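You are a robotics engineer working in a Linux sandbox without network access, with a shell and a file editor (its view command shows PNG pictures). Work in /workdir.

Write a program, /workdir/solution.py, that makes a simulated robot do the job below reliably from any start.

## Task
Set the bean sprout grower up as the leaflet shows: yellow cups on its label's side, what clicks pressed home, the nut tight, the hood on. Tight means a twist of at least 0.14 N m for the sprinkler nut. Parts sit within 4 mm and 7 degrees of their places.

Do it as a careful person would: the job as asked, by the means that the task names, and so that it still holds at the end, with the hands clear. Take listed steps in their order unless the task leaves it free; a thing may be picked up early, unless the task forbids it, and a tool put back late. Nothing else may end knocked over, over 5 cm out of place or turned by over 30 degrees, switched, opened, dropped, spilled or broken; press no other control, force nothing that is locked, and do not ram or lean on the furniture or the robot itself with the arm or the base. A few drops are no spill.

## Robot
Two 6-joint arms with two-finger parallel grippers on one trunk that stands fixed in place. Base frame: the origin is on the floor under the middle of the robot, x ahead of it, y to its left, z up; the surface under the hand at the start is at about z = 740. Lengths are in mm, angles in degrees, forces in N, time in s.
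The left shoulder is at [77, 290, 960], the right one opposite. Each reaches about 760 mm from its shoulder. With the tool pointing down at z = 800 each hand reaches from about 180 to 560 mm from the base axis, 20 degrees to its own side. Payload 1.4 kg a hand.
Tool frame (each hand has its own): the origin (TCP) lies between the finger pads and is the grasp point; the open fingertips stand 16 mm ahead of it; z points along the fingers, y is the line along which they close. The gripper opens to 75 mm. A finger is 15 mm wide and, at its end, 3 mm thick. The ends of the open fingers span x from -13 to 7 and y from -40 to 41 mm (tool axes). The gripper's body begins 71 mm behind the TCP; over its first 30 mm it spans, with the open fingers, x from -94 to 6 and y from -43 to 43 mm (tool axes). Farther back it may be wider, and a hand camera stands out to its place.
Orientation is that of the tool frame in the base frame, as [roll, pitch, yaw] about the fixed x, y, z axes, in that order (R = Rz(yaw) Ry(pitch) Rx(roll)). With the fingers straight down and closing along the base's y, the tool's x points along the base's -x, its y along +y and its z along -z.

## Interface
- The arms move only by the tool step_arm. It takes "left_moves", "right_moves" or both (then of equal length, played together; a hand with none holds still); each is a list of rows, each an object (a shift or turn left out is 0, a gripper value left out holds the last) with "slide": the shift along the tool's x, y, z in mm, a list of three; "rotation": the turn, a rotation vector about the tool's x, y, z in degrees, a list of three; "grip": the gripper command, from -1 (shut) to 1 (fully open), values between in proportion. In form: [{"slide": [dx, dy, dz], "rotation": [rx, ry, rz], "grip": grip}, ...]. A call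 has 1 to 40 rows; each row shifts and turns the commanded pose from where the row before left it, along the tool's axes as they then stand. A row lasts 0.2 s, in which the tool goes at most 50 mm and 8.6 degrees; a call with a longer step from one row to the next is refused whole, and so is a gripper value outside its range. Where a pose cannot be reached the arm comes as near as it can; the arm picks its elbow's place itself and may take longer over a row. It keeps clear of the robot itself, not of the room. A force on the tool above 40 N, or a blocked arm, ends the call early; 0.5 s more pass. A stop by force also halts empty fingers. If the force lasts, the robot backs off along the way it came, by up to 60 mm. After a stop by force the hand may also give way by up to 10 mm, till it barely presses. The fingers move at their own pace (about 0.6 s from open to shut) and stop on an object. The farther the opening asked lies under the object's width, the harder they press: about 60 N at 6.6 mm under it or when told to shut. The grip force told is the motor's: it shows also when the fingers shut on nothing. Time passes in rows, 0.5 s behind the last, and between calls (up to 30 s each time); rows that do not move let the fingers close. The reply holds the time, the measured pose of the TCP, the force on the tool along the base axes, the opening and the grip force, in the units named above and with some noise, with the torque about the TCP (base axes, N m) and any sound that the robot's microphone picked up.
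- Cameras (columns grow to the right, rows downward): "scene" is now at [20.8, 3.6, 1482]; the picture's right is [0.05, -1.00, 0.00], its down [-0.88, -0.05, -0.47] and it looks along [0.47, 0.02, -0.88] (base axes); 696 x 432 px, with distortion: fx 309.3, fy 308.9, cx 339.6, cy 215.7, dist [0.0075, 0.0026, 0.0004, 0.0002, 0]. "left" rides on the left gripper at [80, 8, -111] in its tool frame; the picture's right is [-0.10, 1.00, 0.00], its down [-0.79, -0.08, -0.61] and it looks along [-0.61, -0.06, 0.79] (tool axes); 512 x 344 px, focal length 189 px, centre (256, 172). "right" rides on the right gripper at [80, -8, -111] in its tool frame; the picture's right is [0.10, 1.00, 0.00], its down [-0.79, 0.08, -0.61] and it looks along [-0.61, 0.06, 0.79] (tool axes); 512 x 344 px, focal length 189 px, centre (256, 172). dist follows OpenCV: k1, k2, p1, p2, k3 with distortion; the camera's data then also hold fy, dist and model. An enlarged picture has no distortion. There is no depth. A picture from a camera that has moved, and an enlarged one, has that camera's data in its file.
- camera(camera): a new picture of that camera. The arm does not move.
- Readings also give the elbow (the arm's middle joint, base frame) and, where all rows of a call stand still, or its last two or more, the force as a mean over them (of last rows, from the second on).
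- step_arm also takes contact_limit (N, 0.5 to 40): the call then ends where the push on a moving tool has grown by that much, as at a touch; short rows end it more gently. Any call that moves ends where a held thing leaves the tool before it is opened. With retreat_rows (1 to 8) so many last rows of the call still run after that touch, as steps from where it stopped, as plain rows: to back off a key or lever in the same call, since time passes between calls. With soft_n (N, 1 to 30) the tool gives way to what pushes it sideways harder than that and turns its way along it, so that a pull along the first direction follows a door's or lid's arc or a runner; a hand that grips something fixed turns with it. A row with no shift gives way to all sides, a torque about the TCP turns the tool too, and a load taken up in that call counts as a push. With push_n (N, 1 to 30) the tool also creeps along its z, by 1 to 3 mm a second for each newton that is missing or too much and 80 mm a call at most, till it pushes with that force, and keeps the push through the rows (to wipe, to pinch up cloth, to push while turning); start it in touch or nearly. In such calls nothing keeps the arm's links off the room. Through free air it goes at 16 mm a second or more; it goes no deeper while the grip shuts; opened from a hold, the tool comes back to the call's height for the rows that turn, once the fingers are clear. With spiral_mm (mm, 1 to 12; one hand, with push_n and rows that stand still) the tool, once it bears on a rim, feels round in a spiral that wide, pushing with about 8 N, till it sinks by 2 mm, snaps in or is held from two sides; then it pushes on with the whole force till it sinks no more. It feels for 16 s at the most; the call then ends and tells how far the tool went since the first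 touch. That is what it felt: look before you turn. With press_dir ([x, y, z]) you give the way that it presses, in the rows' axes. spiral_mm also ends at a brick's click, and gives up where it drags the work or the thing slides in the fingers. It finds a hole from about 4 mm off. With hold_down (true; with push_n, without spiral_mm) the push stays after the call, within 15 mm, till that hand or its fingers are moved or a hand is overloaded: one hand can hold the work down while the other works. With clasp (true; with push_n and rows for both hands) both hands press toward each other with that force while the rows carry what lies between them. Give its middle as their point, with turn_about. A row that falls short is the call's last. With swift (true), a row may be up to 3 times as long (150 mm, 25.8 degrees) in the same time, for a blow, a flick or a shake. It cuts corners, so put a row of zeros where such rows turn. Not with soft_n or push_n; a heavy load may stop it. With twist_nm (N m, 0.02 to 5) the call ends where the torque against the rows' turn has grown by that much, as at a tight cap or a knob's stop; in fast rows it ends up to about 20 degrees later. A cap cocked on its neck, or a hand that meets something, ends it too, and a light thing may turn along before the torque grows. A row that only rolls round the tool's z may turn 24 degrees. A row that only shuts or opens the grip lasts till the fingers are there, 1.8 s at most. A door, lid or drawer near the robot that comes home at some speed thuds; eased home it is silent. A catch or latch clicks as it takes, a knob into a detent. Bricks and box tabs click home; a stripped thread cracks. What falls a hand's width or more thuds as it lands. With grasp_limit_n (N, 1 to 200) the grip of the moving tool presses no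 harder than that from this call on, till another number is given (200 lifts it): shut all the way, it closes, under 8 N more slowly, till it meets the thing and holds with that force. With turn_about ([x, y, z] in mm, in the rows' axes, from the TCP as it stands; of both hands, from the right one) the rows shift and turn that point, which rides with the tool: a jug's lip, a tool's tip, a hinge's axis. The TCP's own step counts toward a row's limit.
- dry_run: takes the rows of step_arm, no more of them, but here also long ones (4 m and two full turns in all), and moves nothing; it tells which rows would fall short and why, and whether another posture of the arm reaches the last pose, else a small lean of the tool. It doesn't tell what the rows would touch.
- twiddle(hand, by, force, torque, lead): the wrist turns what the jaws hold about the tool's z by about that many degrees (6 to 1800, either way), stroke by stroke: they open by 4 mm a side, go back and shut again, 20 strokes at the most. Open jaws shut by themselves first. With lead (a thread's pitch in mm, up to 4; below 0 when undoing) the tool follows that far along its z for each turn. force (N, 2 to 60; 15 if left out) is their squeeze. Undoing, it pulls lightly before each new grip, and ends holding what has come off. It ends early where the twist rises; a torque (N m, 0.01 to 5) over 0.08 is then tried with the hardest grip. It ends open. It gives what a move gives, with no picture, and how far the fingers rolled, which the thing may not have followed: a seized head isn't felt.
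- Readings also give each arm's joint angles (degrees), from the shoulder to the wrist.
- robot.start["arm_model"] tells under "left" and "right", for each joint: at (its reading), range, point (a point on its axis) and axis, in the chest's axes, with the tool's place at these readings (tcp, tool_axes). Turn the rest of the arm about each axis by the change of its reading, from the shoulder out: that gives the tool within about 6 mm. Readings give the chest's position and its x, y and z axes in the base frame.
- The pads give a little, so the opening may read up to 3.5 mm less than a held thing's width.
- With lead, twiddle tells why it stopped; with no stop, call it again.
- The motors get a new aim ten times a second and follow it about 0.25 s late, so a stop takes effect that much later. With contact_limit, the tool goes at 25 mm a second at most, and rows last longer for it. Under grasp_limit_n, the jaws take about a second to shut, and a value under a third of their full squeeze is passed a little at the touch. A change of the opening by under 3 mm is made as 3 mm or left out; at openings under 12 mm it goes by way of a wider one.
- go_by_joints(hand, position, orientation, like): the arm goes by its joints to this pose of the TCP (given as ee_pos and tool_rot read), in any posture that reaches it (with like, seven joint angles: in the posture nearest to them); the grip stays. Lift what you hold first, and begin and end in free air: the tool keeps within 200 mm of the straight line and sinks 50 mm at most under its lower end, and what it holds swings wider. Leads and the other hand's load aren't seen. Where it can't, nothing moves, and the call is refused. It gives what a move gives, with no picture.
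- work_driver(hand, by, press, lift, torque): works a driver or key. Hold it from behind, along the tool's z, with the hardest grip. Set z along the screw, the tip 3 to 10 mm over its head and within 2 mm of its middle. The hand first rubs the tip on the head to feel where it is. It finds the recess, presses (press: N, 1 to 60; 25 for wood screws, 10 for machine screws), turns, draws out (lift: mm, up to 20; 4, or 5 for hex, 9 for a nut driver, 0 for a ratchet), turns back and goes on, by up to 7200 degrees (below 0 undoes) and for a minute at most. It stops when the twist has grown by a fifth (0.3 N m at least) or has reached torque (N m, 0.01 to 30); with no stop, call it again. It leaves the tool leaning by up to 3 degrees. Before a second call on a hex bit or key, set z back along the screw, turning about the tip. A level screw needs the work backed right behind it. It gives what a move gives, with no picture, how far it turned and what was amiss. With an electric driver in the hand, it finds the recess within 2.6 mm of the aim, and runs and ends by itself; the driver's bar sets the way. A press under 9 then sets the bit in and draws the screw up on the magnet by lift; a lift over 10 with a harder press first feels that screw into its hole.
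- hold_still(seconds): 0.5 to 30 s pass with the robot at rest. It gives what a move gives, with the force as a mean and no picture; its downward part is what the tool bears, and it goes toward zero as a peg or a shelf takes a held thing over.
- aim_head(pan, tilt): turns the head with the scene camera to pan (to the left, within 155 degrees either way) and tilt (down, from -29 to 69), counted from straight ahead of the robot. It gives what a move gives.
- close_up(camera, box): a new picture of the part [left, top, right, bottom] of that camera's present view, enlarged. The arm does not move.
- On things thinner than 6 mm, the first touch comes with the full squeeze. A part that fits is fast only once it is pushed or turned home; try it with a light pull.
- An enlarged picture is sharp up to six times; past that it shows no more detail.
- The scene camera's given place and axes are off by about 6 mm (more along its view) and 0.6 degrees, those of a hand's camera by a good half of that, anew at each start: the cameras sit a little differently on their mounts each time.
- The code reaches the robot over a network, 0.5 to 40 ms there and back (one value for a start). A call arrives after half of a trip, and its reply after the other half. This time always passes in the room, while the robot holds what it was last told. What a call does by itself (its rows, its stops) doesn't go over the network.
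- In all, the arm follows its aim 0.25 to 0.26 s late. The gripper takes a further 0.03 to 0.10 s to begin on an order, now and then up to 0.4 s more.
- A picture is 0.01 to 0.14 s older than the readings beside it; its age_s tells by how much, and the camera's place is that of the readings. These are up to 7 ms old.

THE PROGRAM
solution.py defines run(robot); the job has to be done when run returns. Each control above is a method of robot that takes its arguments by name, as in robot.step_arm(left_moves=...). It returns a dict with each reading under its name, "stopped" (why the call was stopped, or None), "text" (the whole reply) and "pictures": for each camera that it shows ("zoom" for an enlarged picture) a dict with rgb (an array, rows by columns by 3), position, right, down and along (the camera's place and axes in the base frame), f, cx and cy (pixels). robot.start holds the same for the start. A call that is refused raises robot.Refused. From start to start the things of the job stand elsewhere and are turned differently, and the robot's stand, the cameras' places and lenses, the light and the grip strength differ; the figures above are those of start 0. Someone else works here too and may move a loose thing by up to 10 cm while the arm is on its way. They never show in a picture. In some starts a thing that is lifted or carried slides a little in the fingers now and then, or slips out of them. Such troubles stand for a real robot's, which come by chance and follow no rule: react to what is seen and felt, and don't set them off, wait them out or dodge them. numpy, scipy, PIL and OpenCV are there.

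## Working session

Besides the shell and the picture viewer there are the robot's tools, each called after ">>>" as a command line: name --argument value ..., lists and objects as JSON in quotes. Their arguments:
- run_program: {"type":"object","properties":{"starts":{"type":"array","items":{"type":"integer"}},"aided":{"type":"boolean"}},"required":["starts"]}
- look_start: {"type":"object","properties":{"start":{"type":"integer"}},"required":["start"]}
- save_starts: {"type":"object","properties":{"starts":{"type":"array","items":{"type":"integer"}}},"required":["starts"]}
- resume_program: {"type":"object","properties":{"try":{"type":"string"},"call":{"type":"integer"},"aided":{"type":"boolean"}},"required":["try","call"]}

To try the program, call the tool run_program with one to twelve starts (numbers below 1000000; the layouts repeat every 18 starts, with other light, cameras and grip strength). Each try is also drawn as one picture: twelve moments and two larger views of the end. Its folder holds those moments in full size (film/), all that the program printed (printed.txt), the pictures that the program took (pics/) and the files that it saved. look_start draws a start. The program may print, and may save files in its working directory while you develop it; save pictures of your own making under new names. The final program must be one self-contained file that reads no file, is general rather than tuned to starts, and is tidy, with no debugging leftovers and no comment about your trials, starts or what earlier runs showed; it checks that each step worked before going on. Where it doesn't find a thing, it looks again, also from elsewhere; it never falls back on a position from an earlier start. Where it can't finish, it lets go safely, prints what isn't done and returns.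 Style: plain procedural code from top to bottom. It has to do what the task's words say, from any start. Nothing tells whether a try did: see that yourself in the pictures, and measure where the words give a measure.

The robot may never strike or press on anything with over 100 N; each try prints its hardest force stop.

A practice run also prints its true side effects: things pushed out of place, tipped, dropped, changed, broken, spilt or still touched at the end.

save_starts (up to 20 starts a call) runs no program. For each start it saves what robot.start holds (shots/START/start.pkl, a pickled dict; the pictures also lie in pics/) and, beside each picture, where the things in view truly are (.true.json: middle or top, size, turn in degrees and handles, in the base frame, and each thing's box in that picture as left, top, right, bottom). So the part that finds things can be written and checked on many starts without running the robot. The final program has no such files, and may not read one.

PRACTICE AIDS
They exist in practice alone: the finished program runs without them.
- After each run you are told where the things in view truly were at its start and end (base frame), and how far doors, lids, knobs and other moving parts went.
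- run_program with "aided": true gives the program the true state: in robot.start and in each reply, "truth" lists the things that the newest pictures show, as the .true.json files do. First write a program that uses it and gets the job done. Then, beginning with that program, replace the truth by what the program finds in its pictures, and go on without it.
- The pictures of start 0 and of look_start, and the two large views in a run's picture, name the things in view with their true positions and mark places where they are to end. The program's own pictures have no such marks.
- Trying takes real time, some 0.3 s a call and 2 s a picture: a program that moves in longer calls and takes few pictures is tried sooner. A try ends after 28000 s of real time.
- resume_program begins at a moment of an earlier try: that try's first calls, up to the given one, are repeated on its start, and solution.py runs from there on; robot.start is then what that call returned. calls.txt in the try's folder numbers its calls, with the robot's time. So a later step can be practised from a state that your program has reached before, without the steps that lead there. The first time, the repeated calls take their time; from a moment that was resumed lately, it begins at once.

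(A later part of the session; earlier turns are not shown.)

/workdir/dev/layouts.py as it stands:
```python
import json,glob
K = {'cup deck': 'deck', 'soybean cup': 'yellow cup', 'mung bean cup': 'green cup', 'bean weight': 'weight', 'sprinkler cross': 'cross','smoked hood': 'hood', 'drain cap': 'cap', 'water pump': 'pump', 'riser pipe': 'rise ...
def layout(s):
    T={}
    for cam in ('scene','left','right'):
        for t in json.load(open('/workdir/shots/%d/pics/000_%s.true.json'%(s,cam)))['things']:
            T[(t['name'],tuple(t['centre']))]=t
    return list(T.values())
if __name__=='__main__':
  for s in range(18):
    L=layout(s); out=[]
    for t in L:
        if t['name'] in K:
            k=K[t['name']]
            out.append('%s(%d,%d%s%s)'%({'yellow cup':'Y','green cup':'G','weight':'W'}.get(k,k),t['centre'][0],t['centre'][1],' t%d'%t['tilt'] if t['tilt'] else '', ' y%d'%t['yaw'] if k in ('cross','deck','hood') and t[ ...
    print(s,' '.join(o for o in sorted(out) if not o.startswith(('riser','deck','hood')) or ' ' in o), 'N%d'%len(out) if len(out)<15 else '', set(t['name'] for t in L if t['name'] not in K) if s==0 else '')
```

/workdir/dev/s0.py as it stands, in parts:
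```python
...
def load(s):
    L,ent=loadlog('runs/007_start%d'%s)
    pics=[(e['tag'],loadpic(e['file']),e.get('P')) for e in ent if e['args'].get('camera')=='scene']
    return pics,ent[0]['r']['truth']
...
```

```bash
cd /workdir && cat src/6_survey.py
```

```text
# ---------------------------------------------------------------- finding the things

TABLE, BOARD = 740.0, 749.0
# hue, saturation and brightness (the grey board's is 1), each from and to
COLOURS = {'yellow': (32, 58, 0.42, 1, 0.35, 9), 'green': (75, 145, 0.3, 1, 0.15, 9), 'blue': (200, 240, 0.33, 1, 0.2, 9),
           'red': (-18, 9, 0.42, 1, 0.3, 9), 'orange': (14, 32, 0.5, 1, 0.7, 9), 'white': (10, 72, 0.05, 0.28, 0.8, 9),
           'black': (-60, 300, 0, 0.3, 0, 0.5), 'brown': (0, 40, 0.15, 1, 0.15, 9), 'ground': (-60, 300, 0, 0.25, 0.5, 9)}
# name: colour, number, and about the area that it shows (square mm)
KIT = {'tank': ('brown', 1, 36000), 'hood': ('brown', 1, 40000), 'deck': ('white', 1, 15000), 'green cup': ('green', 2, 3600),
       'yellow cup': ('yellow', 2, 3400), 'cross': ('blue', 1, 2000), 'riser': ('blue', 1, 950), 'weight': ('white', 4, 1400),
       'pump': ('black', 1, 2100), 'nut': ('orange', 1, 750), 'cap': ('red', 1, 520)}


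def add(name, pose):
    kind = name.split()[-1]
    key = next(key for key in (name + "'" * n for n in range(99)) if key not in THINGS)
    THINGS[key] = dict(name=name, kind=kind, pose=pose, solids=SOLIDS[kind], fitted=False)
    return THINGS[key]


def named(name):
    return [t for t in THINGS.values() if t['name'] == name]


def forget(thing):
    del THINGS[next(key for key, t in THINGS.items() if t is thing)]


def half_height(kind):
    return max(solid[3] for solid in SOLIDS[kind]) / 2


def centre(thing):
    return apply(thing['pose'], [0, 0, half_height(thing['kind'])])


def tilt(T):
    return np.degrees(np.arccos(np.clip(T[..., 2, 2], -1, 1)))


def levelled(T, z):
    return frame([T[0, 3], T[1, 3], z], turn(2, heading(T)))


def lattice(xs, ys, zs):
    return np.stack(np.meshgrid(xs, ys, zs, indexing='ij'), -1).reshape(-1, 3).astype(float)


def sample(view, image, points):
    """The image's values where the points show, and which of them are in the picture."""
    seen = apply(inv(view['pose']), points)
    uv = pixels(view, seen).round().astype(int)
    inside = np.clip(uv, 0, view['size'] - 1)
    return image[inside[..., 1], inside[..., 0]], (uv == inside).all(-1) & (seen[..., 2] > 20)


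def in_sight(eye, points, things):
    """Which points have a free line to the eye."""
    along = points[:, None] + np.arange(8, 330, 9)[:, None] * unit(eye - points)[:, None]
    free = gaps(frame(along.reshape(-1, 3)), np.zeros((1, 4)), things).min(1, initial=9) > 0
    return free.reshape(len(points), -1).all(1)


def grey_of(view):
    """The colour that the board has in a wide view."""
    tones, inside = sample(view, view['tone'], apply(THINGS['board']['pose'], lattice(range(-160, 161, 10), range(-400, 401, 10), 0)))
    tones = tones[inside] if inside.sum() > 50 else view['tone'].reshape(-1, 3)
    hues = tones / tones.sum(1, keepdims=True)
    return np.median(tones[np.argsort(np.abs(hues - 1 / 3).sum(1) + (tones.mean(1) < 70))[:len(tones) // 2]], 0)


def painted(view, colour):
    hsv = cv2.cvtColor(np.float32((view['tone'] - 14) / (view['grey'] - 14)), cv2.COLOR_RGB2HSV)
    hsv[..., 0] = (hsv[..., 0] + 60) % 360 - 60
    return ((hsv >= COLOURS[colour][::2]) & (hsv <= COLOURS[colour][1::2])).all(2).astype(np.uint8)


def silhouette(view, faces):
    seen, mask = apply(inv(view['pose']), faces).reshape(-1, 3), np.zeros(view['size'][::-1], np.uint8)
    if seen[:, 2].min() > 10:
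        cv2.fillConvexPoly(mask, cv2.convexHull(pixels(view, seen).round().astype(np.int32)), 1)
    return cv2.dilate(mask, np.ones((5, 5), np.uint8)) > 0


def halves(board):
    return [scene_view(apply(board, oblong(200, 340, 0, (20, y))), 0) for y in (280, -280)]


def find_board(view):
    """Find the grey board by its border on the greener table, and set the scene camera level on it."""
    spots, greenness = lattice(range(280, 660, 6), range(-260, 261, 6), BOARD), np.log(view['tone']) @ [-0.5, 1, -0.5]
    options = []
    for R in turn(2, np.arange(-15, 16, 3)):
        inner, outer = (sample(view, greenness, spots[:, None] + oblong(170 + d, 410 + d, 0, per_side=24) @ R.T)[0] for d in (-9, 9))
        step = np.clip(outer - inner, -0.1, 0.1).mean(1)
        options.append((step.max(), frame(spots[step.argmax()], R)))
    T, SCENE['pose'] = max(options, key=lambda option: option[0])[1], view['pose']
    T, score, _ = refine(halves(T), SHAPES['board'], T, [20, 20, 8, 1, 1, 2], faces_of([THINGS['robot']]),
                         (10, 10, 8, 6, 4, 3, 2, 2), count=600)
    show('board', view, [(SHAPES['board'], T)], None, score, T[:3, 3], rotvec(T[:3, :3]))  #D
    if score < 0.15:
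        raise Trouble('the board is not seen')
    eye = view['pose'][:3, 3]
    fix = frame(eye, rotmat(np.degrees(np.cross(T[:3, 2], UP)))) @ frame(-eye)
    fix = shifted(fix, (BOARD - (fix @ T)[2, 3]) * UP)
    add('board', levelled(fix @ T, BOARD))
    SCENE['pose'] = view['pose'] = fix @ view['pose']


def sweep(view, kind, height, turns, count=3):
    """The likeliest poses of a large thing that stands on a level, by its edges."""
    spots, scores, C = lattice(range(230, 860, 8), range(-700, 701, 8), height), [], inv(view['pose'])
    for R in turns:
        points, directions = edge_points(view, SHAPES[kind], frame([500, 0, height], R), count=70, margin=999)
        seen = np.float32(apply(C, spots))[:, None] + np.float32(points @ R.T @ C[:3, :3].T)
        along = np.float32(directions @ R.T @ C[:3, :3].T)
        tangent = along[:, :2] * seen[..., 2:] - seen[..., :2] * along[:, 2:]
        way = np.round(np.arctan2(tangent[..., 0], -tangent[..., 1]) * 12 / np.pi).astype(int) % 12
        at = np.clip(pixels(view, seen) + 1.5, 0, view['size'] + 1).astype(int)
        scores.append(edge_maps(view, 3)[way, at[..., 1], at[..., 0]].mean(1))
    best, which = np.max(scores, 0), np.argmax(scores, 0)
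    for _ in range(count):
        k = best.argmax()
        yield frame(spots[k], turns[which[k]])
        best[np.linalg.norm(spots - spots[k], axis=1) < 40] = -9


def patches(view, name):
    """Where patches of a part's colour lie that may be that part, each with a rank (low is likely)."""
    colour, _, area = KIT[name]
    mask, known, around = painted(view, colour), False, painted(view, 'ground')
    for thing in THINGS.values():
        if thing['kind'] in SHAPES and thing['kind'] != 'board':
            hull = silhouette(view, faces_of([thing]))
            known = known | hull
            if thing['name'] not in KIT or KIT[thing['name']][0] == colour:
                mask[hull] = 0
    _, _, boxes, middles = cv2.connectedComponentsWithStats(cv2.morphologyEx(mask, cv2.MORPH_OPEN, np.ones((2, 2))))
    found, eye = [], view['pose'][:3, 3]
    for (left, top, wide, high, size), (u, v) in zip(boxes[1:], middles[1:]):
        ray = view['pose'][:3, :3] @ np.r_[([u, v] - view['centre']) / view['f'], 1]
        depth = (BOARD + 0.9 * half_height(name.split()[-1]) - eye[2]) / min(ray[2], -0.05)
        point, share, pad = eye + depth * ray, size * (depth / view['f']) ** 2 / area, int(25 * view['f'] / depth)
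        if 0.04 < share < 4 and 140 < point[0] < 900 and abs(point[1]) < 850:
            ground = around[max(top - pad, 0):top + high + pad, max(left - pad, 0):left + wide + pad].mean()
            found.append((abs(np.log(share)) + known[int(v), int(u)] + 8 * max(0.3 - ground, 0), point))
    return found


def resting(kind, T, eye):
    """Slide a pose to where the part lies on something: seen from afar, along the line of sight to the
    farthest such place in view; seen from close by, straight up or down."""
    middle, things = apply(T, [0, 0, half_height(kind)]), [t for t in THINGS.values() if t['kind'] not in ('robot', 'hood')]
    far = np.linalg.norm(middle - eye) > 500
    shifts = np.arange(-220, 90, 0.7)[:, None] * unit(middle - eye) if far else np.arange(-40, 25, 0.5)[:, None] * -UP
    supports = [t for t in things if t['fitted'] or t['kind'] in ('table', 'board', 'deck')]
    free = gaps(shifted(T, shifts), part_balls(kind), supports).min(1) > -0.3
    shifts = shifts[:-1][free[:-1] & ~free[1:] & (middle[2] + shifts[:-1, 2] > TABLE)]
    if len(shifts) == 0:
        return shifted(T, 999 * UP)
    shown = shifts[in_sight(eye, middle + shifts + 6 * UP, supports)]
    return shifted(T, shown[-1] if len(shown) else shifts[-1])


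def standing_out(view, name, shape, T, blockers):
    """How much more of a part's colour the view shows on the shape than round it."""
    faces, mask = apply(inv(view['pose']) @ T, shape['faces']), painted(view, KIT[name][0])
    middles = faces.mean(1)
    area = np.maximum(-(np.cross(faces[:, 1] - faces[:, 0], faces[:, 2] - faces[:, 0]) * middles).sum(1), 0)
    middles = middles[np.searchsorted(np.cumsum(area), (np.arange(80) + 0.5) / 80 * area.sum())]
    middles = middles[~hidden(middles, apply(inv(view['pose']), blockers))]
    if len(middles) == 0:
        return 0.0
    middle = faces.mean((0, 1))
    around = middle + ring(np.linalg.norm(faces - middle, axis=2).max() + 6, 0, 40)
    on, beside = (sample(view, mask, apply(view['pose'], points))[0].mean() for points in (middles, around))
    return on - beside


def identify(view, name, middle, reach, blockers, yaws=None):
    """Fit a part near a point, upright or else lying any way. Gives its pose and how sure that is."""
    kind, eye, found = name.split()[-1], view['pose'][:3, 3], []
    down = frame([0, 0, -half_height(kind)])
    shape, repeat = moved(SHAPES[kind], down), 36 if kind == 'nut' else PARTS[kind]['repeat']
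    standing = join(shape, moved(SHAPES['holder'], down)) if kind == 'riser' else shape
    upright = turn(2, np.arange(0, repeat, 9) if yaws is None else yaws)
    leaning = rotmat(np.random.default_rng(0).normal(size=(50, 3)) * [16, 16, 0]) @ turn(2, 37 * np.arange(50))
    tumbled = Rotation.random(260 if repeat == 90 else 130, random_state=0).as_matrix()
    enough = 0.55 if kind in ('hood', 'deck', 'riser') else 0.92 if kind == 'cap' else 0.75
    depth = 0.03 * np.linalg.norm(middle - eye) + 8

    def drawn(form, T, blockers, margin):
        return len(np.unique(pixels(view, apply(inv(view['pose']) @ T, edge_points(view, form, T, blockers, 900, margin)[0])) // 4, axis=0))

    for form, turns, slant in ((standing, upright, 0.3), (shape, leaning, 8), (shape, tumbled, 12)):
        for T, score, _ in fits(view, form, frame(middle, turns), reach, [depth] * 3 + [slant, slant, 6], blockers, 2 + len(turns) // 12):
            length = drawn(form, T, blockers, -3)
            raw = score; sup = weakest_support(view, form, T, blockers); col = standing_out(view, name, shape, T, blockers)  #D
            score = min(score, 1.6 * weakest_support(view, form, T, blockers))
            score *= 1 if kind == 'hood' else np.clip(standing_out(view, name, shape, T, blockers) / 0.3, 0, 1)
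            score *= min(length / (0.65 * drawn(form, T, None, 999) + 10), 1)
            found.append((score * length ** 0.5 * (1 - slant / 120), score, T))
            DEV[id(T)] = 'raw %.2f sup %.2f col %.2f' % (raw, sup, col)  #D
        _, score, T = max(found, key=lambda fit: fit[0])
        if score > enough:
            break
    why = DEV[id(T)]; [DEV.pop(id(f[2]), 0) for f in found]  #D
    if kind == 'cross' and tilt(T) > 90:
        T = T @ frame(R=turn(0, 180))
    T = (levelled(T, T[2, 3]) if tilt(T) < 6 else T) @ down
    rest = resting(kind, T, eye)
    furniture = [t for t in THINGS.values() if t['kind'] in ('robot', 'basket', 'leaflet')]
    if (rest[2, 3] > 900 or np.linalg.norm(rest[:3, 3] - T[:3, 3]) > 1.5 * depth
            or gaps(rest[None], part_balls(kind), furniture).min() < -15):
        why += ' IMPLAUSIBLE %.2f' % score  #D
        score = 0
    show(kind, view, [(SHAPES[kind], rest)], blockers, score, rest[:3, 3], 'tilt %.0f' % tilt(T), 'depth %.1f' % (T[2, 3] - rest[2, 3]), why)  #D
    return T if kind == 'cross' and T[2, 3] > rest[2, 3] else rest, score - 0.2 * (kind == 'cap')


def look_for(name, views, look, least):
    """Enlarge the likeliest patches in the views, until all parts of this name are found or no patch is left."""
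    tried, radius = [], 8 + np.sqrt(KIT[name][2])
    while name in missing() and len(tried) < 3 + 2 * KIT[name][1]:
        ranked = sorted((patch for view in views for patch in patches(view, name)), key=lambda patch: patch[0])
        points = [point for _, point in ranked if all(np.linalg.norm(point - other) > 12 for other in tried)]
        if not points:
            return
        tried.append(points[0])
        view, blockers = look(points[0][None], 18 + radius)
        view['grey'] = views[0]['grey']
        T, score = identify(view, name, points[0], 8 + 0.4 * radius, blockers)
        if score > least and all(np.linalg.norm(T[:3, 3] - other['pose'][:3, 3]) > 15 for other in named(name)):
            add(name, T)


def scene_look(points, margin):
    """An enlarged scene picture, and what may hide things in it; the edge of the robot's body is given some room."""
    return scene_view(points, margin), np.concatenate([faces_of(THINGS.values()), SHAPES['robot']['faces'] + [14, 0, 0]])


def find_tank(view):
    """Find the tank. Its white spigot tells on which side the label is."""
    for guess in sweep(view, 'tank', BOARD, turn(2, np.arange(0, 90, 6)), 4):
        near, blockers = scene_look(apply(guess, oblong(92, 92, 40)), 45)
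        T, score, _ = locate(near, SHAPES['tank'], [guess], 16, [8, 8, 1, 0.1, 0.1, 3], blockers)
        show('tank', near, [(SHAPES['tank'], T)], blockers, score, T[:3, 3], heading(T))  #D
        if score > 0.4:
            spigots = [sample(near, near['tone'], apply(T @ Q, ring(2, 16, 8, (0, -48))))[0].mean() for Q in QUARTERS]
            SCENE['tank'] = levelled(T @ QUARTERS[np.argmax(spigots)], BOARD)
            add('tank', SCENE['tank'])['fitted'] = True
            return
    raise Trouble('the tank is not seen')


def missing():
    return [name for name, (_, number, _) in KIT.items() if len(named(name)) < number]


def find_furniture(view):
    for kind, turns in (('basket', turn(2, np.arange(0, 180, 6))), ('leaflet', turn(2, np.arange(-30, 31, 3)) @ turn(1, 29.5))):
        found = [refine([view], SHAPES[kind], T, [8, 8, 2, 0.3, 0.3, 2], None, (5, 4, 3, 2)) for T in sweep(view, kind, TABLE, turns)]
        T, score, _ = max(found, key=lambda fit: fit[1])
        show(kind, view, [(SHAPES[kind], T)], None, score)  #D
        if score > 0.35:
            add(kind, T)


def survey(names, least):
    """Find the missing parts of these names with the scene camera, and the first time all that stands fixed."""
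    view = SCENE['lens'] = make_view(SCENE['robot'].camera(camera='scene')['pictures']['scene'], SCENE.get('pose'))
    if 'board' not in THINGS:
        find_board(view)
        find_furniture(view)
    if 'tank' not in THINGS:
        find_tank(view)
    view['grey'] = grey_of(view)
    for name in [name for name in missing() if name in names and name in ('hood', 'deck')]:
        for guess in sweep(view, name, BOARD, turn(2, np.arange(0, 90, 6))):
            middle = apply(guess, [0, 0, half_height(name)])
            near, blockers = scene_look(middle[None], 150)
            T, score = identify(dict(near, grey=view['grey']), name, middle, 16, blockers, [heading(guess)])
            if score > least:
                add(name, T)
                break
    views = [dict(half, grey=view['grey']) for half in halves(THINGS['board']['pose'])]
    for name in names:
        look_for(name, views, scene_look, least)
    for name, stand in (('riser', 'holder'), ('cross', 'peg')):
        for thing in named(name):
            if stand not in THINGS and tilt(thing['pose']) < 6 and thing['pose'][2, 3] < BOARD + 14:
                add(stand, levelled(thing['pose'], BOARD))


def search(name, least):
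    """Take a hand's camera to where it sees what the scene camera does not, and then over all the rest."""
    things = [t for t in THINGS.values() if t['kind'] not in ('table', 'board')]
    spots = apply(THINGS['board']['pose'], lattice(range(-195, 200, 30), range(-540, 601, 30), 14))
    spots = spots[gaps(frame(spots), np.zeros((1, 4)), things).min(1) > 0]
    worth = np.where(in_sight(SCENE['pose'][:3, 3], spots, things), 0.03, 1) * (1 + 2 * (np.abs(spots - spots.mean(0))[:, 1] < 450))
    hints = [point for rank, point in patches(SCENE['lens'], name) if rank < 2.5]
    spots, worth, options = np.vstack([spots, *hints]), np.r_[worth, [40] * len(hints)], []
    for arm in ARMS.values():
        points = lattice(range(270, 600, 80), SIDE[arm['hand']] * np.arange(0, 600, 110), 950)
        out = points - shoulder(arm['hand'])
        poses = np.concatenate([tool_pose(points, np.degrees(np.arctan2(out[:, 1], out[:, 0])) + swing, -5) for swing in (-50, 0, 50)])
        for T in poses[(joints(arm, poses)[1] > 8) & (gaps(poses, hand_balls(arm['hand'], 75), things).min(1) > 35)]:
            eye = T @ arm['mount']
            seen = apply(inv(eye), spots)
            shown = (np.abs(seen[:, :2]) < seen[:, 2:] * [1.15, 0.75]).all(1) & (np.linalg.norm(seen, axis=1) < 400)
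            shown[shown] = in_sight(eye[:3, 3], spots[shown], things) & ~hidden(seen[shown], apply(inv(arm['mount']), fingers(75, 4)['faces']))
            options.append((arm, T, shown))
    for _ in range(6):
        if name not in missing():
            return
        arm, T, shown = max(options, key=lambda option: worth[option[2]].sum())
        note('search', missing(), arm['hand'], T[:3, 3], heading(T), worth[shown].sum(), worth.sum())  #D
        worth[shown] *= 0.02
        park_others(arm)
        travel(arm, T, 75, 35)
        view = hand_view(arm, tool(arm)[None, :3, 3], 999)
        view['grey'] = grey_of(view)
        look_for(name, [view], lambda points, margin: (hand_view(arm, points, margin), screens(arm)), least)
```

```bash
cd /workdir && cat src/2_vis.py
```

```text
# ---------------------------------------------------------------- shapes and their edges

def loft(rings, smooth=False):
    """The skin over closed rings of points: its triangles, and its edges with the normals on both sides."""
    A = np.asarray(rings, float)
    B = np.roll(A, -1, 1)
    normal = unit(np.cross(B[1:] - A[:-1], A[1:] - B[:-1]))
    around = np.stack([A[1:-1], B[1:-1], normal[:-1], normal[1:]], 2).reshape(-1, 4, 3)
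    along = np.stack([A[:-1], A[1:], np.roll(normal, 1, 1), normal], 2).reshape(-1, 4, 3)
    edges = np.concatenate([around, along])
    cosine = (edges[:, 2] * edges[:, 3]).sum(1)
    faces = np.concatenate([np.stack(t, 2).reshape(-1, 3, 3) for t in ((A[:-1], B[:-1], B[1:]), (A[:-1], B[1:], A[1:]))])
    faces = faces[np.linalg.norm(np.cross(faces[:, 1] - faces[:, 0], faces[:, 2] - faces[:, 0]), axis=1) > 1e-6]
    keep = cosine < 0.9999
    return dict(faces=faces, edges=edges[keep], sharp=(cosine[keep] < 0.87) & (not smooth))


def ring(r, z, sides=32, at=(0, 0), phase=0):
    a = np.radians(phase + np.arange(sides) * 360 / sides)
    return np.c_[at[0] + r * np.cos(a), at[1] + r * np.sin(a), np.full(sides, z)]


def oblong(x, y, z, at=(0, 0), per_side=1):
    corners = np.array([[x, y, 0], [-x, y, 0], [-x, -y, 0], [x, -y, 0], [x, y, 0]]) + [at[0], at[1], z]
    return np.concatenate([np.linspace(a, b, per_side, endpoint=False) for a, b in zip(corners, corners[1:])])


def rounded(x, y, r, z):
    corners = ((1, 1), (-1, 1), (-1, -1), (1, -1))
    return np.concatenate([ring(r, z, 16, (a * (x - r), b * (y - r)), 90 * k)[:5] for k, (a, b) in enumerate(corners)])


def lathe(profile, smooth=False, **how):
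    return loft([ring(r, z, **how) for r, z in profile], smooth)


def square(profile, at=(0, 0)):
    return loft([oblong(r, r, z, at) for r, z in profile])


def block(x, y, low, high, at=(0, 0)):
    return loft([oblong(0, 0, low, at), oblong(x, y, low, at), oblong(x, y, high, at), oblong(0, 0, high, at)])


def join(*shapes):
    return {key: np.concatenate([s[key] for s in shapes]) for key in ('faces', 'edges', 'sharp')}


def moved(shape, T):
    edges = shape['edges'] @ T[:3, :3].T
    edges[:, :2] += T[:3, 3]
    return dict(faces=apply(T, shape['faces']), edges=edges, sharp=shape['sharp'])


# ---------------------------------------------------------------- fitting shapes to pictures

def make_view(picture, pose=None):
    """A picture with its camera's pose (as told, unless a better one is given)."""
    rgb = picture['rgb']
    if pose is None:
        axes = np.array([picture[k] for k in ('right', 'down', 'along')]).T
        pose = frame(picture['position'], Rotation.from_matrix(axes).as_matrix())
    tone = cv2.GaussianBlur(rgb.astype(np.float32) + 24, (0, 0), 0.8)
    return dict(rgb=rgb, tone=tone, pose=pose, f=picture['f'], size=np.array(rgb.shape[1::-1]),
                centre=np.array([picture['cx'], picture['cy']]) - 0.5)


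def pixels(view, points):
    """Where points, given in the camera's frame, show."""
    return view['centre'] + view['f'] * points[..., :2] / np.maximum(points[..., 2:], 1.0)


def hidden(points, faces, slack=0.6):
    """Which points lie behind the triangles (all in the camera's frame)."""
    a, b, c = faces[:, 0], faces[:, 1], faces[:, 2]
    normal = np.cross(b - a, c - a)
    offset = (normal * a).sum(1)
    rays, corners = (p[..., :2] / np.maximum(p[..., 2:], 1.0) for p in (points, faces))
    aside = (corners.min(1) > rays.max(0, initial=-9)) | (corners.max(1) < rays.min(0, initial=9))
    a, b, c, normal, offset = (v[(offset < 0) & ~aside.any(1)] for v in (a, b, c, normal, offset))
    inside = np.ones((len(points), len(a)), bool)
    for u, v in ((a, b), (b, c), (c, a)):
        inside &= points @ np.cross(u, v).T <= 0
    behind = (points @ normal.T - offset) / np.linalg.norm(normal, axis=1) < -0.05
    reach = 1 - slack / np.linalg.norm(points, axis=1, keepdims=True)
    return (inside & behind & (reach * (points @ normal.T) < offset)).any(1)


def edge_points(view, shape, T, blockers=None, count=400, margin=-3):
    """Points on the edges that the camera sees, and the edges' directions, in the shape's frame."""
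    C = inv(view['pose']) @ T
    edges = shape['edges']
    to_eye = inv(C)[:3, 3] - (edges[:, 0] + edges[:, 1]) / 2
    front = (edges[:, 2:] * to_eye[:, None]).sum(2) > 0
    index = np.flatnonzero((front[:, 0] != front[:, 1]) | (shape['sharp'] & front.any(1)))
    length = np.linalg.norm(edges[index, 1] - edges[index, 0], axis=1) / np.linalg.norm(to_eye[index], axis=1)
    ends = np.cumsum(length)
    at = (np.arange(4 * count) + 0.5) * ends[-1] / (4 * count)
    k = np.searchsorted(ends, at)
    index, share = index[k], 1 - (ends[k] - at) / length[k]
    step = edges[index, 1] - edges[index, 0]
    points = edges[index, 0] + share[:, None] * step
    seen = apply(C, points)
    uv = pixels(view, seen)
    keep = np.flatnonzero((seen[:, 2] > 15) & (uv > -margin).all(1) & (uv < view['size'] + margin).all(1))
    faces = apply(C, shape['faces'])
    if blockers is not None:
        faces = np.concatenate([faces, apply(inv(view['pose']), blockers)])
    shown = []
    for some in (keep[0::4], keep[2::4], keep[1::2]):
        if len(shown) < 0.6 * count:
            shown += list(some[~hidden(seen[some], faces)])
    keep = np.array(shown, int)
    return points[keep], unit(step[keep])


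def edge_normals(view, seen, directions):
    uv = pixels(view, seen)
    tangent = unit(pixels(view, seen + 0.1 * directions) - uv)
    return uv, np.c_[-tangent[:, 1], tangent[:, 0]]


def find_edges(view, uv, normal, span):
    """For each point, the offset (pixels) of the likeliest edge along its normal, and that edge's weight."""
    steps = np.arange(-span - 2, span + 3)
    tangent = np.c_[normal[:, 1], -normal[:, 0]]
    profile = 0
    for side in (-2, 0, 2):
        at = (uv + side * tangent)[:, None] + steps[:, None] * normal[:, None]
        profile = profile + cv2.remap(view['tone'], at.astype(np.float32), None, cv2.INTER_LINEAR,
                                      borderMode=cv2.BORDER_REPLICATE) / 3
    rise = profile[:, 2:] - profile[:, :-2]
    contrast = np.linalg.norm(rise / profile[:, 1:-1], axis=2)[:, 1:-1]
    slope = np.linalg.norm(rise, axis=2)
    before, here, after = slope[:, :-2], slope[:, 1:-1], slope[:, 2:]
    offset = steps[2:-2] + np.clip(0.5 * (after - before) / np.maximum(2 * here - before - after, 1e-6), -0.5, 0.5)
    weight = np.where((here >= before) & (here >= after), contrast ** 2 / (contrast ** 2 + 0.07 ** 2), 0)
    if span <= 4:
        # an edge in the picture belongs to the nearest of the shape's edges that run side by side
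        apart = uv - uv[:, None]
        across, lengthwise = (apart * normal[:, None]).sum(2), (apart * tangent[:, None]).sum(2)
        beside = (np.abs(normal @ normal.T) > 0.97) & (np.abs(lengthwise) < 12)
        beside &= np.abs(across) > 1.2 + 0.1 * np.abs(lengthwise)
        low = np.where(beside & (across < 0), across, -99).max(1, keepdims=True)
        high = np.where(beside & (across > 0), across, 99).min(1, keepdims=True)
        weight = weight * (offset > low / 2) * (offset < high / 2)
    best = (weight * np.exp(-(offset / span) ** 2)).argmax(1)[:, None]
    return np.take_along_axis(offset, best, 1)[:, 0], np.take_along_axis(weight, best, 1)[:, 0]


def refine(views, shape, T, doubt, blockers=None, spans=(10, 7, 5, 3, 2, 2), prior=None, count=400):
    """Pull the pose T onto the edges in the views. doubt: its spread along and about its own axes.

    Gives the pose, the share of the edges that were found, and the pose's information matrix."""
    prior = T if prior is None else prior
    stiff = np.diag(1 / np.asarray(doubt, float) ** 2)
    for n, span in enumerate(spans):
        if n % 2 == 0:
            samples = [edge_points(v, shape, T, blockers, count) for v in views]
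        rows, offsets, weights = [], [], []
        for view, (points, directions) in zip(views, samples):
            if len(points) < 5:
                continue
            C = inv(view['pose']) @ T
            seen = apply(C, points)
            uv, normal = edge_normals(view, seen, directions @ C[:3, :3].T)
            offset, weight = find_edges(view, uv, normal, span)
            pull = view['f'] / seen[:, 2:] * np.c_[normal, -(normal * seen[:, :2]).sum(1) / seen[:, 2]] @ C[:3, :3]
            rows.append(np.c_[pull, np.radians(np.cross(points, pull))])
            offsets.append(offset)
            weights.append(weight)
        if not rows:
            return T, 0.0, stiff
        J, offset, weight = np.concatenate(rows), np.concatenate(offsets), np.concatenate(weights)
        D = inv(T) @ prior
        back = np.r_[D[:3, 3], rotvec(D[:3, :3])]
        step = np.zeros(6)
        for width in (0.7 * span, 0.4 * span, 0.3 * span):
            w = 0.3 * weight / (1 + ((offset - J @ step) / width) ** 2) ** 2
            info = J.T @ (w[:, None] * J)
            step = np.linalg.solve(info + stiff, J.T @ (w * offset) + stiff @ back)
        T = T @ frame(step[:3], rotmat(step[3:]))
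    return T, float(np.mean(weight * np.exp(-((offset - J @ step) / 1.2) ** 2))), info


def weakest_support(view, shape, T, blockers):
    """The share of a shape's edges that is found, among those that run in the least supported direction."""
    points, directions = edge_points(view, shape, T, blockers, 300)
    if len(points) < 5:
        return 0.0
    C = inv(view['pose']) @ T
    uv, normal = edge_normals(view, apply(C, points), directions @ C[:3, :3].T)
    offset, weight = find_edges(view, uv, normal, 2)
    facing = (normal @ ring(1, 0, 16)[:8, :2].T) ** 4
    return ((weight * np.exp(-(offset / 1.5) ** 2)) @ facing / (facing.sum(0) + 1)).min()


def edge_maps(view, blur):
    """Per direction, how near each pixel is to an edge of that direction."""
    if ('maps', blur) not in view:
        gx, gy = (cv2.Sobel(np.log(view['tone']), cv2.CV_32F, d, 1 - d) / 4 for d in (1, 0))
        xx, yy, xy = (gx * gx).sum(2), (gy * gy).sum(2), (gx * gy).sum(2)
        power = xx + yy
        angle = np.arctan2(2 * xy, xx - yy)
        strength = power / (power + 0.09 ** 2) * np.hypot(2 * xy, xx - yy) / (power + 1e-9)
        maps = []
        for k in range(12):
            m = (strength * np.maximum(np.cos(angle - k * np.pi / 6), 0) ** 4).astype(np.float32)
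            m = cv2.dilate(m, np.ones((blur, blur), np.uint8))
            m = cv2.GaussianBlur(m, (0, 0), 0.5 * blur) - 0.7 * cv2.blur(m, (8 * blur + 1, 8 * blur + 1))
            maps.append(np.pad(m, 1, constant_values=0.1))
        view['maps', blur] = np.array(maps)
    return view['maps', blur]


def slide(view, shape, T, reach, blur=4, blockers=None, count=120):
    """Slide the shape across the line of sight, by up to reach mm, to where its edges fit best."""
    C = inv(view['pose']) @ T
    scale = view['f'] / max(C[2, 3], 40.0)
    radius = min(reach * scale, 260)
    points, directions = edge_points(view, shape, T, blockers, count, margin=0.3 * radius)
    if len(points) < 5:
        return T, 0.0
    seen = apply(C, points)
    uv, normal = edge_normals(view, seen, directions @ C[:3, :3].T)
    kind = np.round(np.arctan2(normal[:, 1], normal[:, 0]) * 12 / np.pi).astype(int) % 12
    line = np.arange(-(radius // blur), radius // blur + 1) * blur
    shifts = np.stack(np.meshgrid(line, line), -1).reshape(-1, 2)
    shifts = shifts[np.linalg.norm(shifts, axis=1) <= radius]
    depth = np.median(seen[:, 2])
    at = np.clip(uv + shifts[:, None] * (depth / seen[:, 2:]) + 1.5, 0, view['size'] + 1).astype(int)
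    score = edge_maps(view, blur)[kind, at[..., 1], at[..., 0]].mean(1)
    best = score.argmax()
    return shifted(T, view['pose'][:3, :2] @ shifts[best] * depth / view['f']), float(score[best])


def fits(view, shape, guesses, reach, doubt, blockers=None, keep=3, blur=4):
    """The fits that start from the likeliest of the guesses."""
    found = sorted((slide(view, shape, T, reach, blur, blockers) for T in guesses), key=lambda r: -r[1])
    return [refine([view], shape, T, doubt, blockers, (2 * blur, 2 * blur, 6, 4, 3, 3, 2, 2), count=250) for T, _ in found[:keep]]


def locate(view, shape, guesses, reach, doubt, blockers=None, keep=3, blur=4):
    """The best of these fits and of the one from the first guess as it stands."""
    unmoved = refine([view], shape, guesses[0], doubt, blockers, (8, 6, 4, 3, 3, 2, 2), count=250)
    return max(fits(view, shape, guesses, reach, doubt, blockers, keep, blur) + [unmoved], key=lambda r: r[1])
```

```bash
cd /workdir && ls runs | tail -20; ls shots | head; python3 -c "
import json,glob
f=sorted(glob.glob('shots/0/pics/*.true.json')+glob.glob('shots/0/*.true.json')); print(f)
d=json.load(open(f[-1])); 
for t in (d if isinstance(d,list) else d['things']): print({k:v for k,v in t.items() if k!='box'})
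" | cut -c1-250; cat dev/plan.py; cat dev/s6.py; cat dev/env.py dev/tr.sh dev/ins.py
```

```text
037_start0
037_start16
037_start2
037_start4
037_start6
037_start9
038_start4
039_start9
040_start20
040_start21
040_start22
040_start24
040_start26
040_start28
040_start30
040_start31
040_start32
040_start33
040_start34
040_start35
0
1
10
11
12
13
14
15
16
17
['shots/0/pics/000_left.true.json', 'shots/0/pics/000_right.true.json', 'shots/0/pics/000_scene.true.json']
{'name': 'cup deck', 'centre': [451.0, 197.0, 764.0], 'size': [159.0, 159.0, 30.0], 'yaw': -90.0, 'tilt': 0, 'foot_top_z': [749.0, 779.0]}
{'name': 'soybean cup', 'centre': [287.0, 322.0, 776.0], 'size': [58.0, 58.0, 55.0], 'yaw': -100.0, 'tilt': 0, 'foot_top_z': [749.0, 804.0]}
{'name': 'bean weight', 'centre': [305.0, 155.0, 764.0], 'size': [46.0, 46.0, 31.0], 'yaw': -90.0, 'tilt': 0, 'foot_top_z': [749.0, 780.0]}
{'name': 'soybean cup', 'centre': [329.0, -155.0, 776.0], 'size': [58.0, 58.0, 55.0], 'yaw': 39.0, 'tilt': 0, 'foot_top_z': [749.0, 804.0]}
{'name': 'bean weight', 'centre': [243.0, 77.0, 763.0], 'size': [46.0, 46.0, 31.0], 'yaw': -180.0, 'tilt': 24, 'foot_top_z': [739.0, 786.0]}
{'name': 'mung bean cup', 'centre': [306.0, -241.0, 776.0], 'size': [58.0, 58.0, 55.0], 'yaw': -90.0, 'tilt': 0, 'foot_top_z': [749.0, 804.0]}
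{'name': 'bean weight', 'centre': [255.0, 2.0, 764.0], 'size': [46.0, 46.0, 31.0], 'yaw': 113.0, 'tilt': 0, 'foot_top_z': [749.0, 780.0]}
{'name': 'mung bean cup', 'centre': [305.0, 240.0, 776.0], 'size': [58.0, 58.0, 55.0], 'yaw': -90.0, 'tilt': 0, 'foot_top_z': [749.0, 804.0]}
{'name': 'bean weight', 'centre': [305.0, -76.0, 764.0], 'size': [46.0, 46.0, 31.0], 'yaw': -90.0, 'tilt': 0, 'foot_top_z': [749.0, 780.0]}
{'name': 'sprinkler cross', 'centre': [305.0, -355.0, 762.0], 'size': [90.0, 90.0, 10.0], 'yaw': -90.0, 'tilt': 0, 'foot_top_z': [757.0, 767.0]}
{'name': 'smoked hood', 'centre': [480.0, -222.0, 813.0], 'size': [181.0, 181.0, 129.0], 'yaw': -90.0, 'tilt': 0, 'foot_top_z': [749.0, 878.0]}
{'name': 'drain cap', 'centre': [515.0, -393.0, 759.0], 'size': [22.0, 22.0, 20.0], 'yaw': -2.0, 'tilt': 0, 'foot_top_z': [749.0, 769.0]}
{'name': 'water pump', 'centre': [505.0, 402.0, 764.0], 'size': [40.0, 40.0, 30.0], 'yaw': 162.0, 'tilt': 0, 'foot_top_z': [749.0, 779.0]}
{'name': 'riser pipe', 'centre': [450.0, 362.0, 802.0], 'size': [16.0, 16.0, 107.0], 'yaw': -90.0, 'tilt': 0, 'foot_top_z': [749.0, 856.0]}
{'name': 'sprinkler nut', 'centre': [450.0, -389.0, 756.0], 'size': [30.0, 30.0, 15.0], 'yaw': 2.0, 'tilt': 0, 'foot_top_z': [749.0, 764.0]}
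{'name': 'grey sprouter board', 'centre': [420.0, 0.0, 754.0], 'size': [820.0, 340.0, 29.0], 'yaw': -90.0, 'tilt': 0, 'foot_top_z': [740.0, 769.0]}
# offline planning test: python3 dev/plan.py [pSEED] [v] layouts...
import sys,time
sys.path.insert(0,'/workdir/dev')
for f in ('1_kin','2_vis','3_parts','4_arm','5_look','6_survey','7_job'): exec(open('/workdir/src/%s.py'%f).read())
from layouts import layout,K
np.set_printoptions(precision=1,suppress=True,linewidth=200)
VERB='v' in sys.argv; DEV={}; OUT=[]
SEED=[int(a[1:]) for a in sys.argv[1:] if a[0]=='p']
def note(*a):
    if VERB and a[0] in ('grip','move','strokes') or a[0]=='travel' and float(a[-1].split()[-1])>8: print('    ',*a)
def glide(arm,path,rest=2,width=None,free=True):
    arm['q']=path[-1]
    if width is not None: arm['width']=width
def sample(view,image,points): return np.ones(points.shape[:-1]),None
def painted(view,c): return None
def set_fingers(arm,w,s=200): arm['width']=w
def press(*a): pass
def seek_again(arm,thing):
    T=thing['pose']
    if tilt(T)<30: thing['pose']=levelled(T,T[2,3]+3)
    thing['pose']=shifted(thing['pose'],(( BOARD if (np.abs(apply(inv(THINGS['board']['pose']),T[:3,3])[:2])<[170,410]).all() else TABLE)+2-outline(thing)[:,2].min())*UP)
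    OUT.append('RESTAGE %s->%s t%.0f'%(thing['name'],centre(thing)[:2].round(),tilt(thing['pose'])))
def take(arm,thing,grip):
    part=PARTS[thing['kind']]; width=min(part['width']+SPARE,75); T=thing['pose']
    park_others(arm); travel(arm,T@grip@frame([0,0,-40]),width); straight(arm,T@grip)
    arm['held'],arm['grip'],arm['taken'],arm['width']=thing,grip,tool(arm),part['width']
    straight(arm,shifted(tool(arm),(part['free']+8)*UP)); return True
def build(s,rng=None):
    THINGS.clear(); L=layout(s); SCENE['lens']=None
    add('robot',frame()); add('table',frame([500,0,TABLE]))
    B=[t for t in L if t['name']=='riser pipe'][0]['centre']; B=np.array([B[0]-30,B[1]-362,749])
    add('board',frame(B)); add('basket',frame([B[0]+220,B[1]+550,740]));add('leaflet',frame([B[0]+LEAF[0],B[1]+LEAF[1],740],turn(1,29.5)))
    SCENE['tank']=frame(B+[60,0,0]); add('tank',SCENE['tank'])['fitted']=True
    for t in L:
        if t['name'] in K:
            n=K[t['name']]; k=n.split()[-1]; c=np.array(t['centre']); R=turn(2,t['yaw'])
            if t['tilt']:
                d=c[:2]-B[:2]; e=np.abs(d)-[170,410]; a=(0 if d[0]>0 else 180) if e[0]>e[1] else (90 if d[1]>0 else -90)
                if t['tilt']>60: a=t['yaw']
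                R=turn(2,a)@turn(1,t['tilt'])@turn(2,t['yaw'])
            th=add(n,frame(c,R)@frame([0,0,-half_height(k)]))
            if k=='riser': add('holder',levelled(th['pose'],BOARD))
            if k=='cross': add('peg',levelled(th['pose'],BOARD))
    for h in SIDE:
        q=inverse(h,tool_pose([315,110*SIDE[h],975],0,0))[0]
        ARMS[h]=dict(hand=h,q=q,aim=q,width=75,held=None,grip=None,astray=False,sag=np.zeros(6),bias=np.zeros(9) if rng is None else rng.normal(size=9)*[.6,.6,.6,1.5,1.5,2.5,2,2,2],mount=frame([80,8*SIDE[h],-111]))
LEAF=(200,0)
def job(s,rng=None):
    build(s,rng); done={'tank':THINGS['tank']}; OUT.clear()
    for step,(name,base,at) in STEPS.items():
        kind=name.split()[-1]; rise=PARTS[kind]['entry']+(110 if kind=='hood' else 22)
        for k in range(4):
          try:
            loose=[t for t in named(name) if not t['fitted']]; seat=done[base]['pose']@frame(at)
            plans=[(*choose_grip(arm,t,seat,rise),arm,t) for t in loose for arm in ARMS.values()]
            cost,grip,yaw,arm,thing=min(plans,key=lambda p:p[0])
            if not np.isfinite(cost): restage(loose); continue
            if cost>400: OUT.append('%s cost %.0f'%(step,cost))
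            take(arm,thing,grip); seat=seat@frame(R=turn(2,yaw))
            travel(arm,seat@frame([0,0,rise])@grip,margin=15 if kind=='hood' else 22); straight(arm,seat@grip); let_go(arm)
            thing.update(pose=done[base]['pose']@frame(at),fitted=True); done[step]=thing
            if kind=='nut':
                a,lean,first,length=choose_stroke(); ys=np.arange(first-length,first,3)
                q=joints(a,frame(thing['pose'][:3,3])@grip_pose('nut',ys,lean+0*ys))[0]
                OUT.append('stroke %s lean %d len %d q3min %.0f'%(a['hand'],lean,length,q[:,2].min()))
            break
          except Trouble as e:
            OUT.append('%s TROUBLE %s'%(step,e)); break
        if step not in done: OUT.append('FAILED '+step); break
    print(s,'; '.join(OUT),flush=True)
if __name__=='__main__':
  for s in [int(a) for a in sys.argv[1:] if a.isdigit()] or range(18):
    job(s,np.random.default_rng(SEED[0]*100+s) if SEED else None)
exec(open('/workdir/dev/s0.py').read())
import time
exec(open('src/4_arm.py').read()); exec(open('src/5_look.py').read()); exec(open('src/6_survey.py').read())
LOG=[];IMS=[];DEV={}
def show(tag,view,items,blockers,score,*more):
    LOG.append(tag)
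    if VERB: print('      ',tag,'%.2f'%score,*more)
    if VERB: IMS.append((overlay(view,items,1,0.8,blockers),'%s %.2f'%(tag,score)))
def note(*a): print(*a)
def scene_view(points,margin):
    best=None; LOG.append('pic')
    for t,p,_ in PICS:
        v=make_view(p,SCENE['pose']) if False else dict(f=p['f'],centre=np.array([p['cx'],p['cy']]),size=np.array(p['rgb'].shape[1::-1]))
        seen=apply(inv(SCENE['pose']),points); uv=pixels(v,seen); pad=0.55*margin*v['f']/seen[:,2:]
        if margin==0: ok=t=='tile'; key=-np.abs(uv.mean(0)-v['size']/2).sum()
        else: ok=(uv-pad>0).all() and (uv+pad<v['size']).all(); key=v['f']-0.3*np.abs(uv.mean(0)-v['size']/2).sum()
        if ok and (best is None or key>best[0]): best=key,p
    p=best[1] if best else PICS[0][1]
    if margin and margin<90 and len(points)==1 and p['f']<1000: p=dict(p,rgb=p['rgb']*0)
    return make_view(p,SCENE['pose'])
class R:
    def camera(self,camera): return dict(pictures=dict(scene=PICS[0][1]))
K = {'cup deck': 'deck', 'soybean cup': 'yellow cup', 'mung bean cup': 'green cup', 'bean weight': 'weight', 'sprinkler cross': 'cross','smoked hood': 'hood', 'drain cap': 'cap', 'water pump': 'pump', 'riser pipe': 'riser', 'sprinkler nut': 'nut'}
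VERB='v' in sys.argv
for s in [int(a) for a in sys.argv[1:] if a!='v'] or STARTS:
    PICS,truth=load(s); THINGS.clear(); SCENE.clear(); SCENE['robot']=R(); LOG.clear(); t0=time.time()
    add('robot',frame()); add('table',frame([500,0,TABLE]))
    survey(0.55)
    B=[t for t in truth if t['name']=='riser pipe'][0]['centre']; B=np.array([B[0]-30,B[1]-362,749]); F=frame(B)@inv(THINGS['board']['pose'])
    out=[]
    for t in truth:
        if t['name'] in K and named(K[t['name']]):
            c=min(named(K[t['name']]),key=lambda o:np.linalg.norm(centre(o)-t['centre'])); e=apply(F,centre(c))-t['centre']
            if np.abs(e).max()>3.5 or abs(tilt(c['pose'])-t['tilt'])>5: out.append('%s %s tilt %.0f/%.0f'%(c['name'],e.round(0),tilt(c['pose']),t['tilt']))
    print(s,'board off',(THINGS['board']['pose'][:3,3]-B).round(1),'%.2f'%heading(THINGS['board']['pose']),'tank',((F@THINGS['tank']['pose'])[:3,3]-B).round(1),'%.1f'%heading(F@THINGS['tank']['pose']),'missing',missing(),'pics',LOG.count('pic'),'%.0fs'%(time.time()-t0),'\n    ',out,flush=True)
if VERB: IMS=[x for x in IMS if x[1].split()[0] in os.environ.get("K",x[1]).split()]; sheet([i[97:337,178:518] for i,_ in IMS],"/tmp/a.png",4,[l for _,l in IMS])
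import sys
for f in ('src/1_kin.py','src/2_vis.py','src/3_parts.py','dev/tools.py'):
    s=open('/workdir/'+f).read()
    if f.endswith('2_vis.py'): s=s.replace("    return points[keep], unit(step[keep])","    view['dbg']=index[keep],share[keep]\n    return points[keep], unit(step[keep])")
    exec(s)
#!/bin/sh
# tr.sh run pattern-from [lines] : compact trace
f=$(ls -d runs/$1*)/trace.txt
awk -v p="$2" 'index($0,p){on=1} on' $f | grep -v -E "${X:-chi |travel |\] miss |\] line |\] press |checkpoint}" | sed -E 's/ +/ /g; s/\[ /[/g; s/np.float64//g' | cut -c1-${W:-170} | head -${3:-40}
import re,sys,glob,collections
R=collections.defaultdict(list)
for d in sorted(glob.glob('runs/%s_start*'%sys.argv[1])):
    step=None;seq=''
    for l in open(d+'/trace.txt'):
        if '=====' in l or 'checkpoint' in l:
            if seq: R[step].append(d.split('start')[1]+':'+seq)
            seq=''
            if '=====' in l: step=l.split()[-1]
        m=re.search(r'\] (lowered|pushed|felt|centre) ',l)
        if m: seq+=m.group(1)[0]
        if 'TROUBLE' in l and seq: seq+='!'
for k,v in R.items(): print(k,collections.Counter(x.split(':')[1] for x in v).most_common())
```

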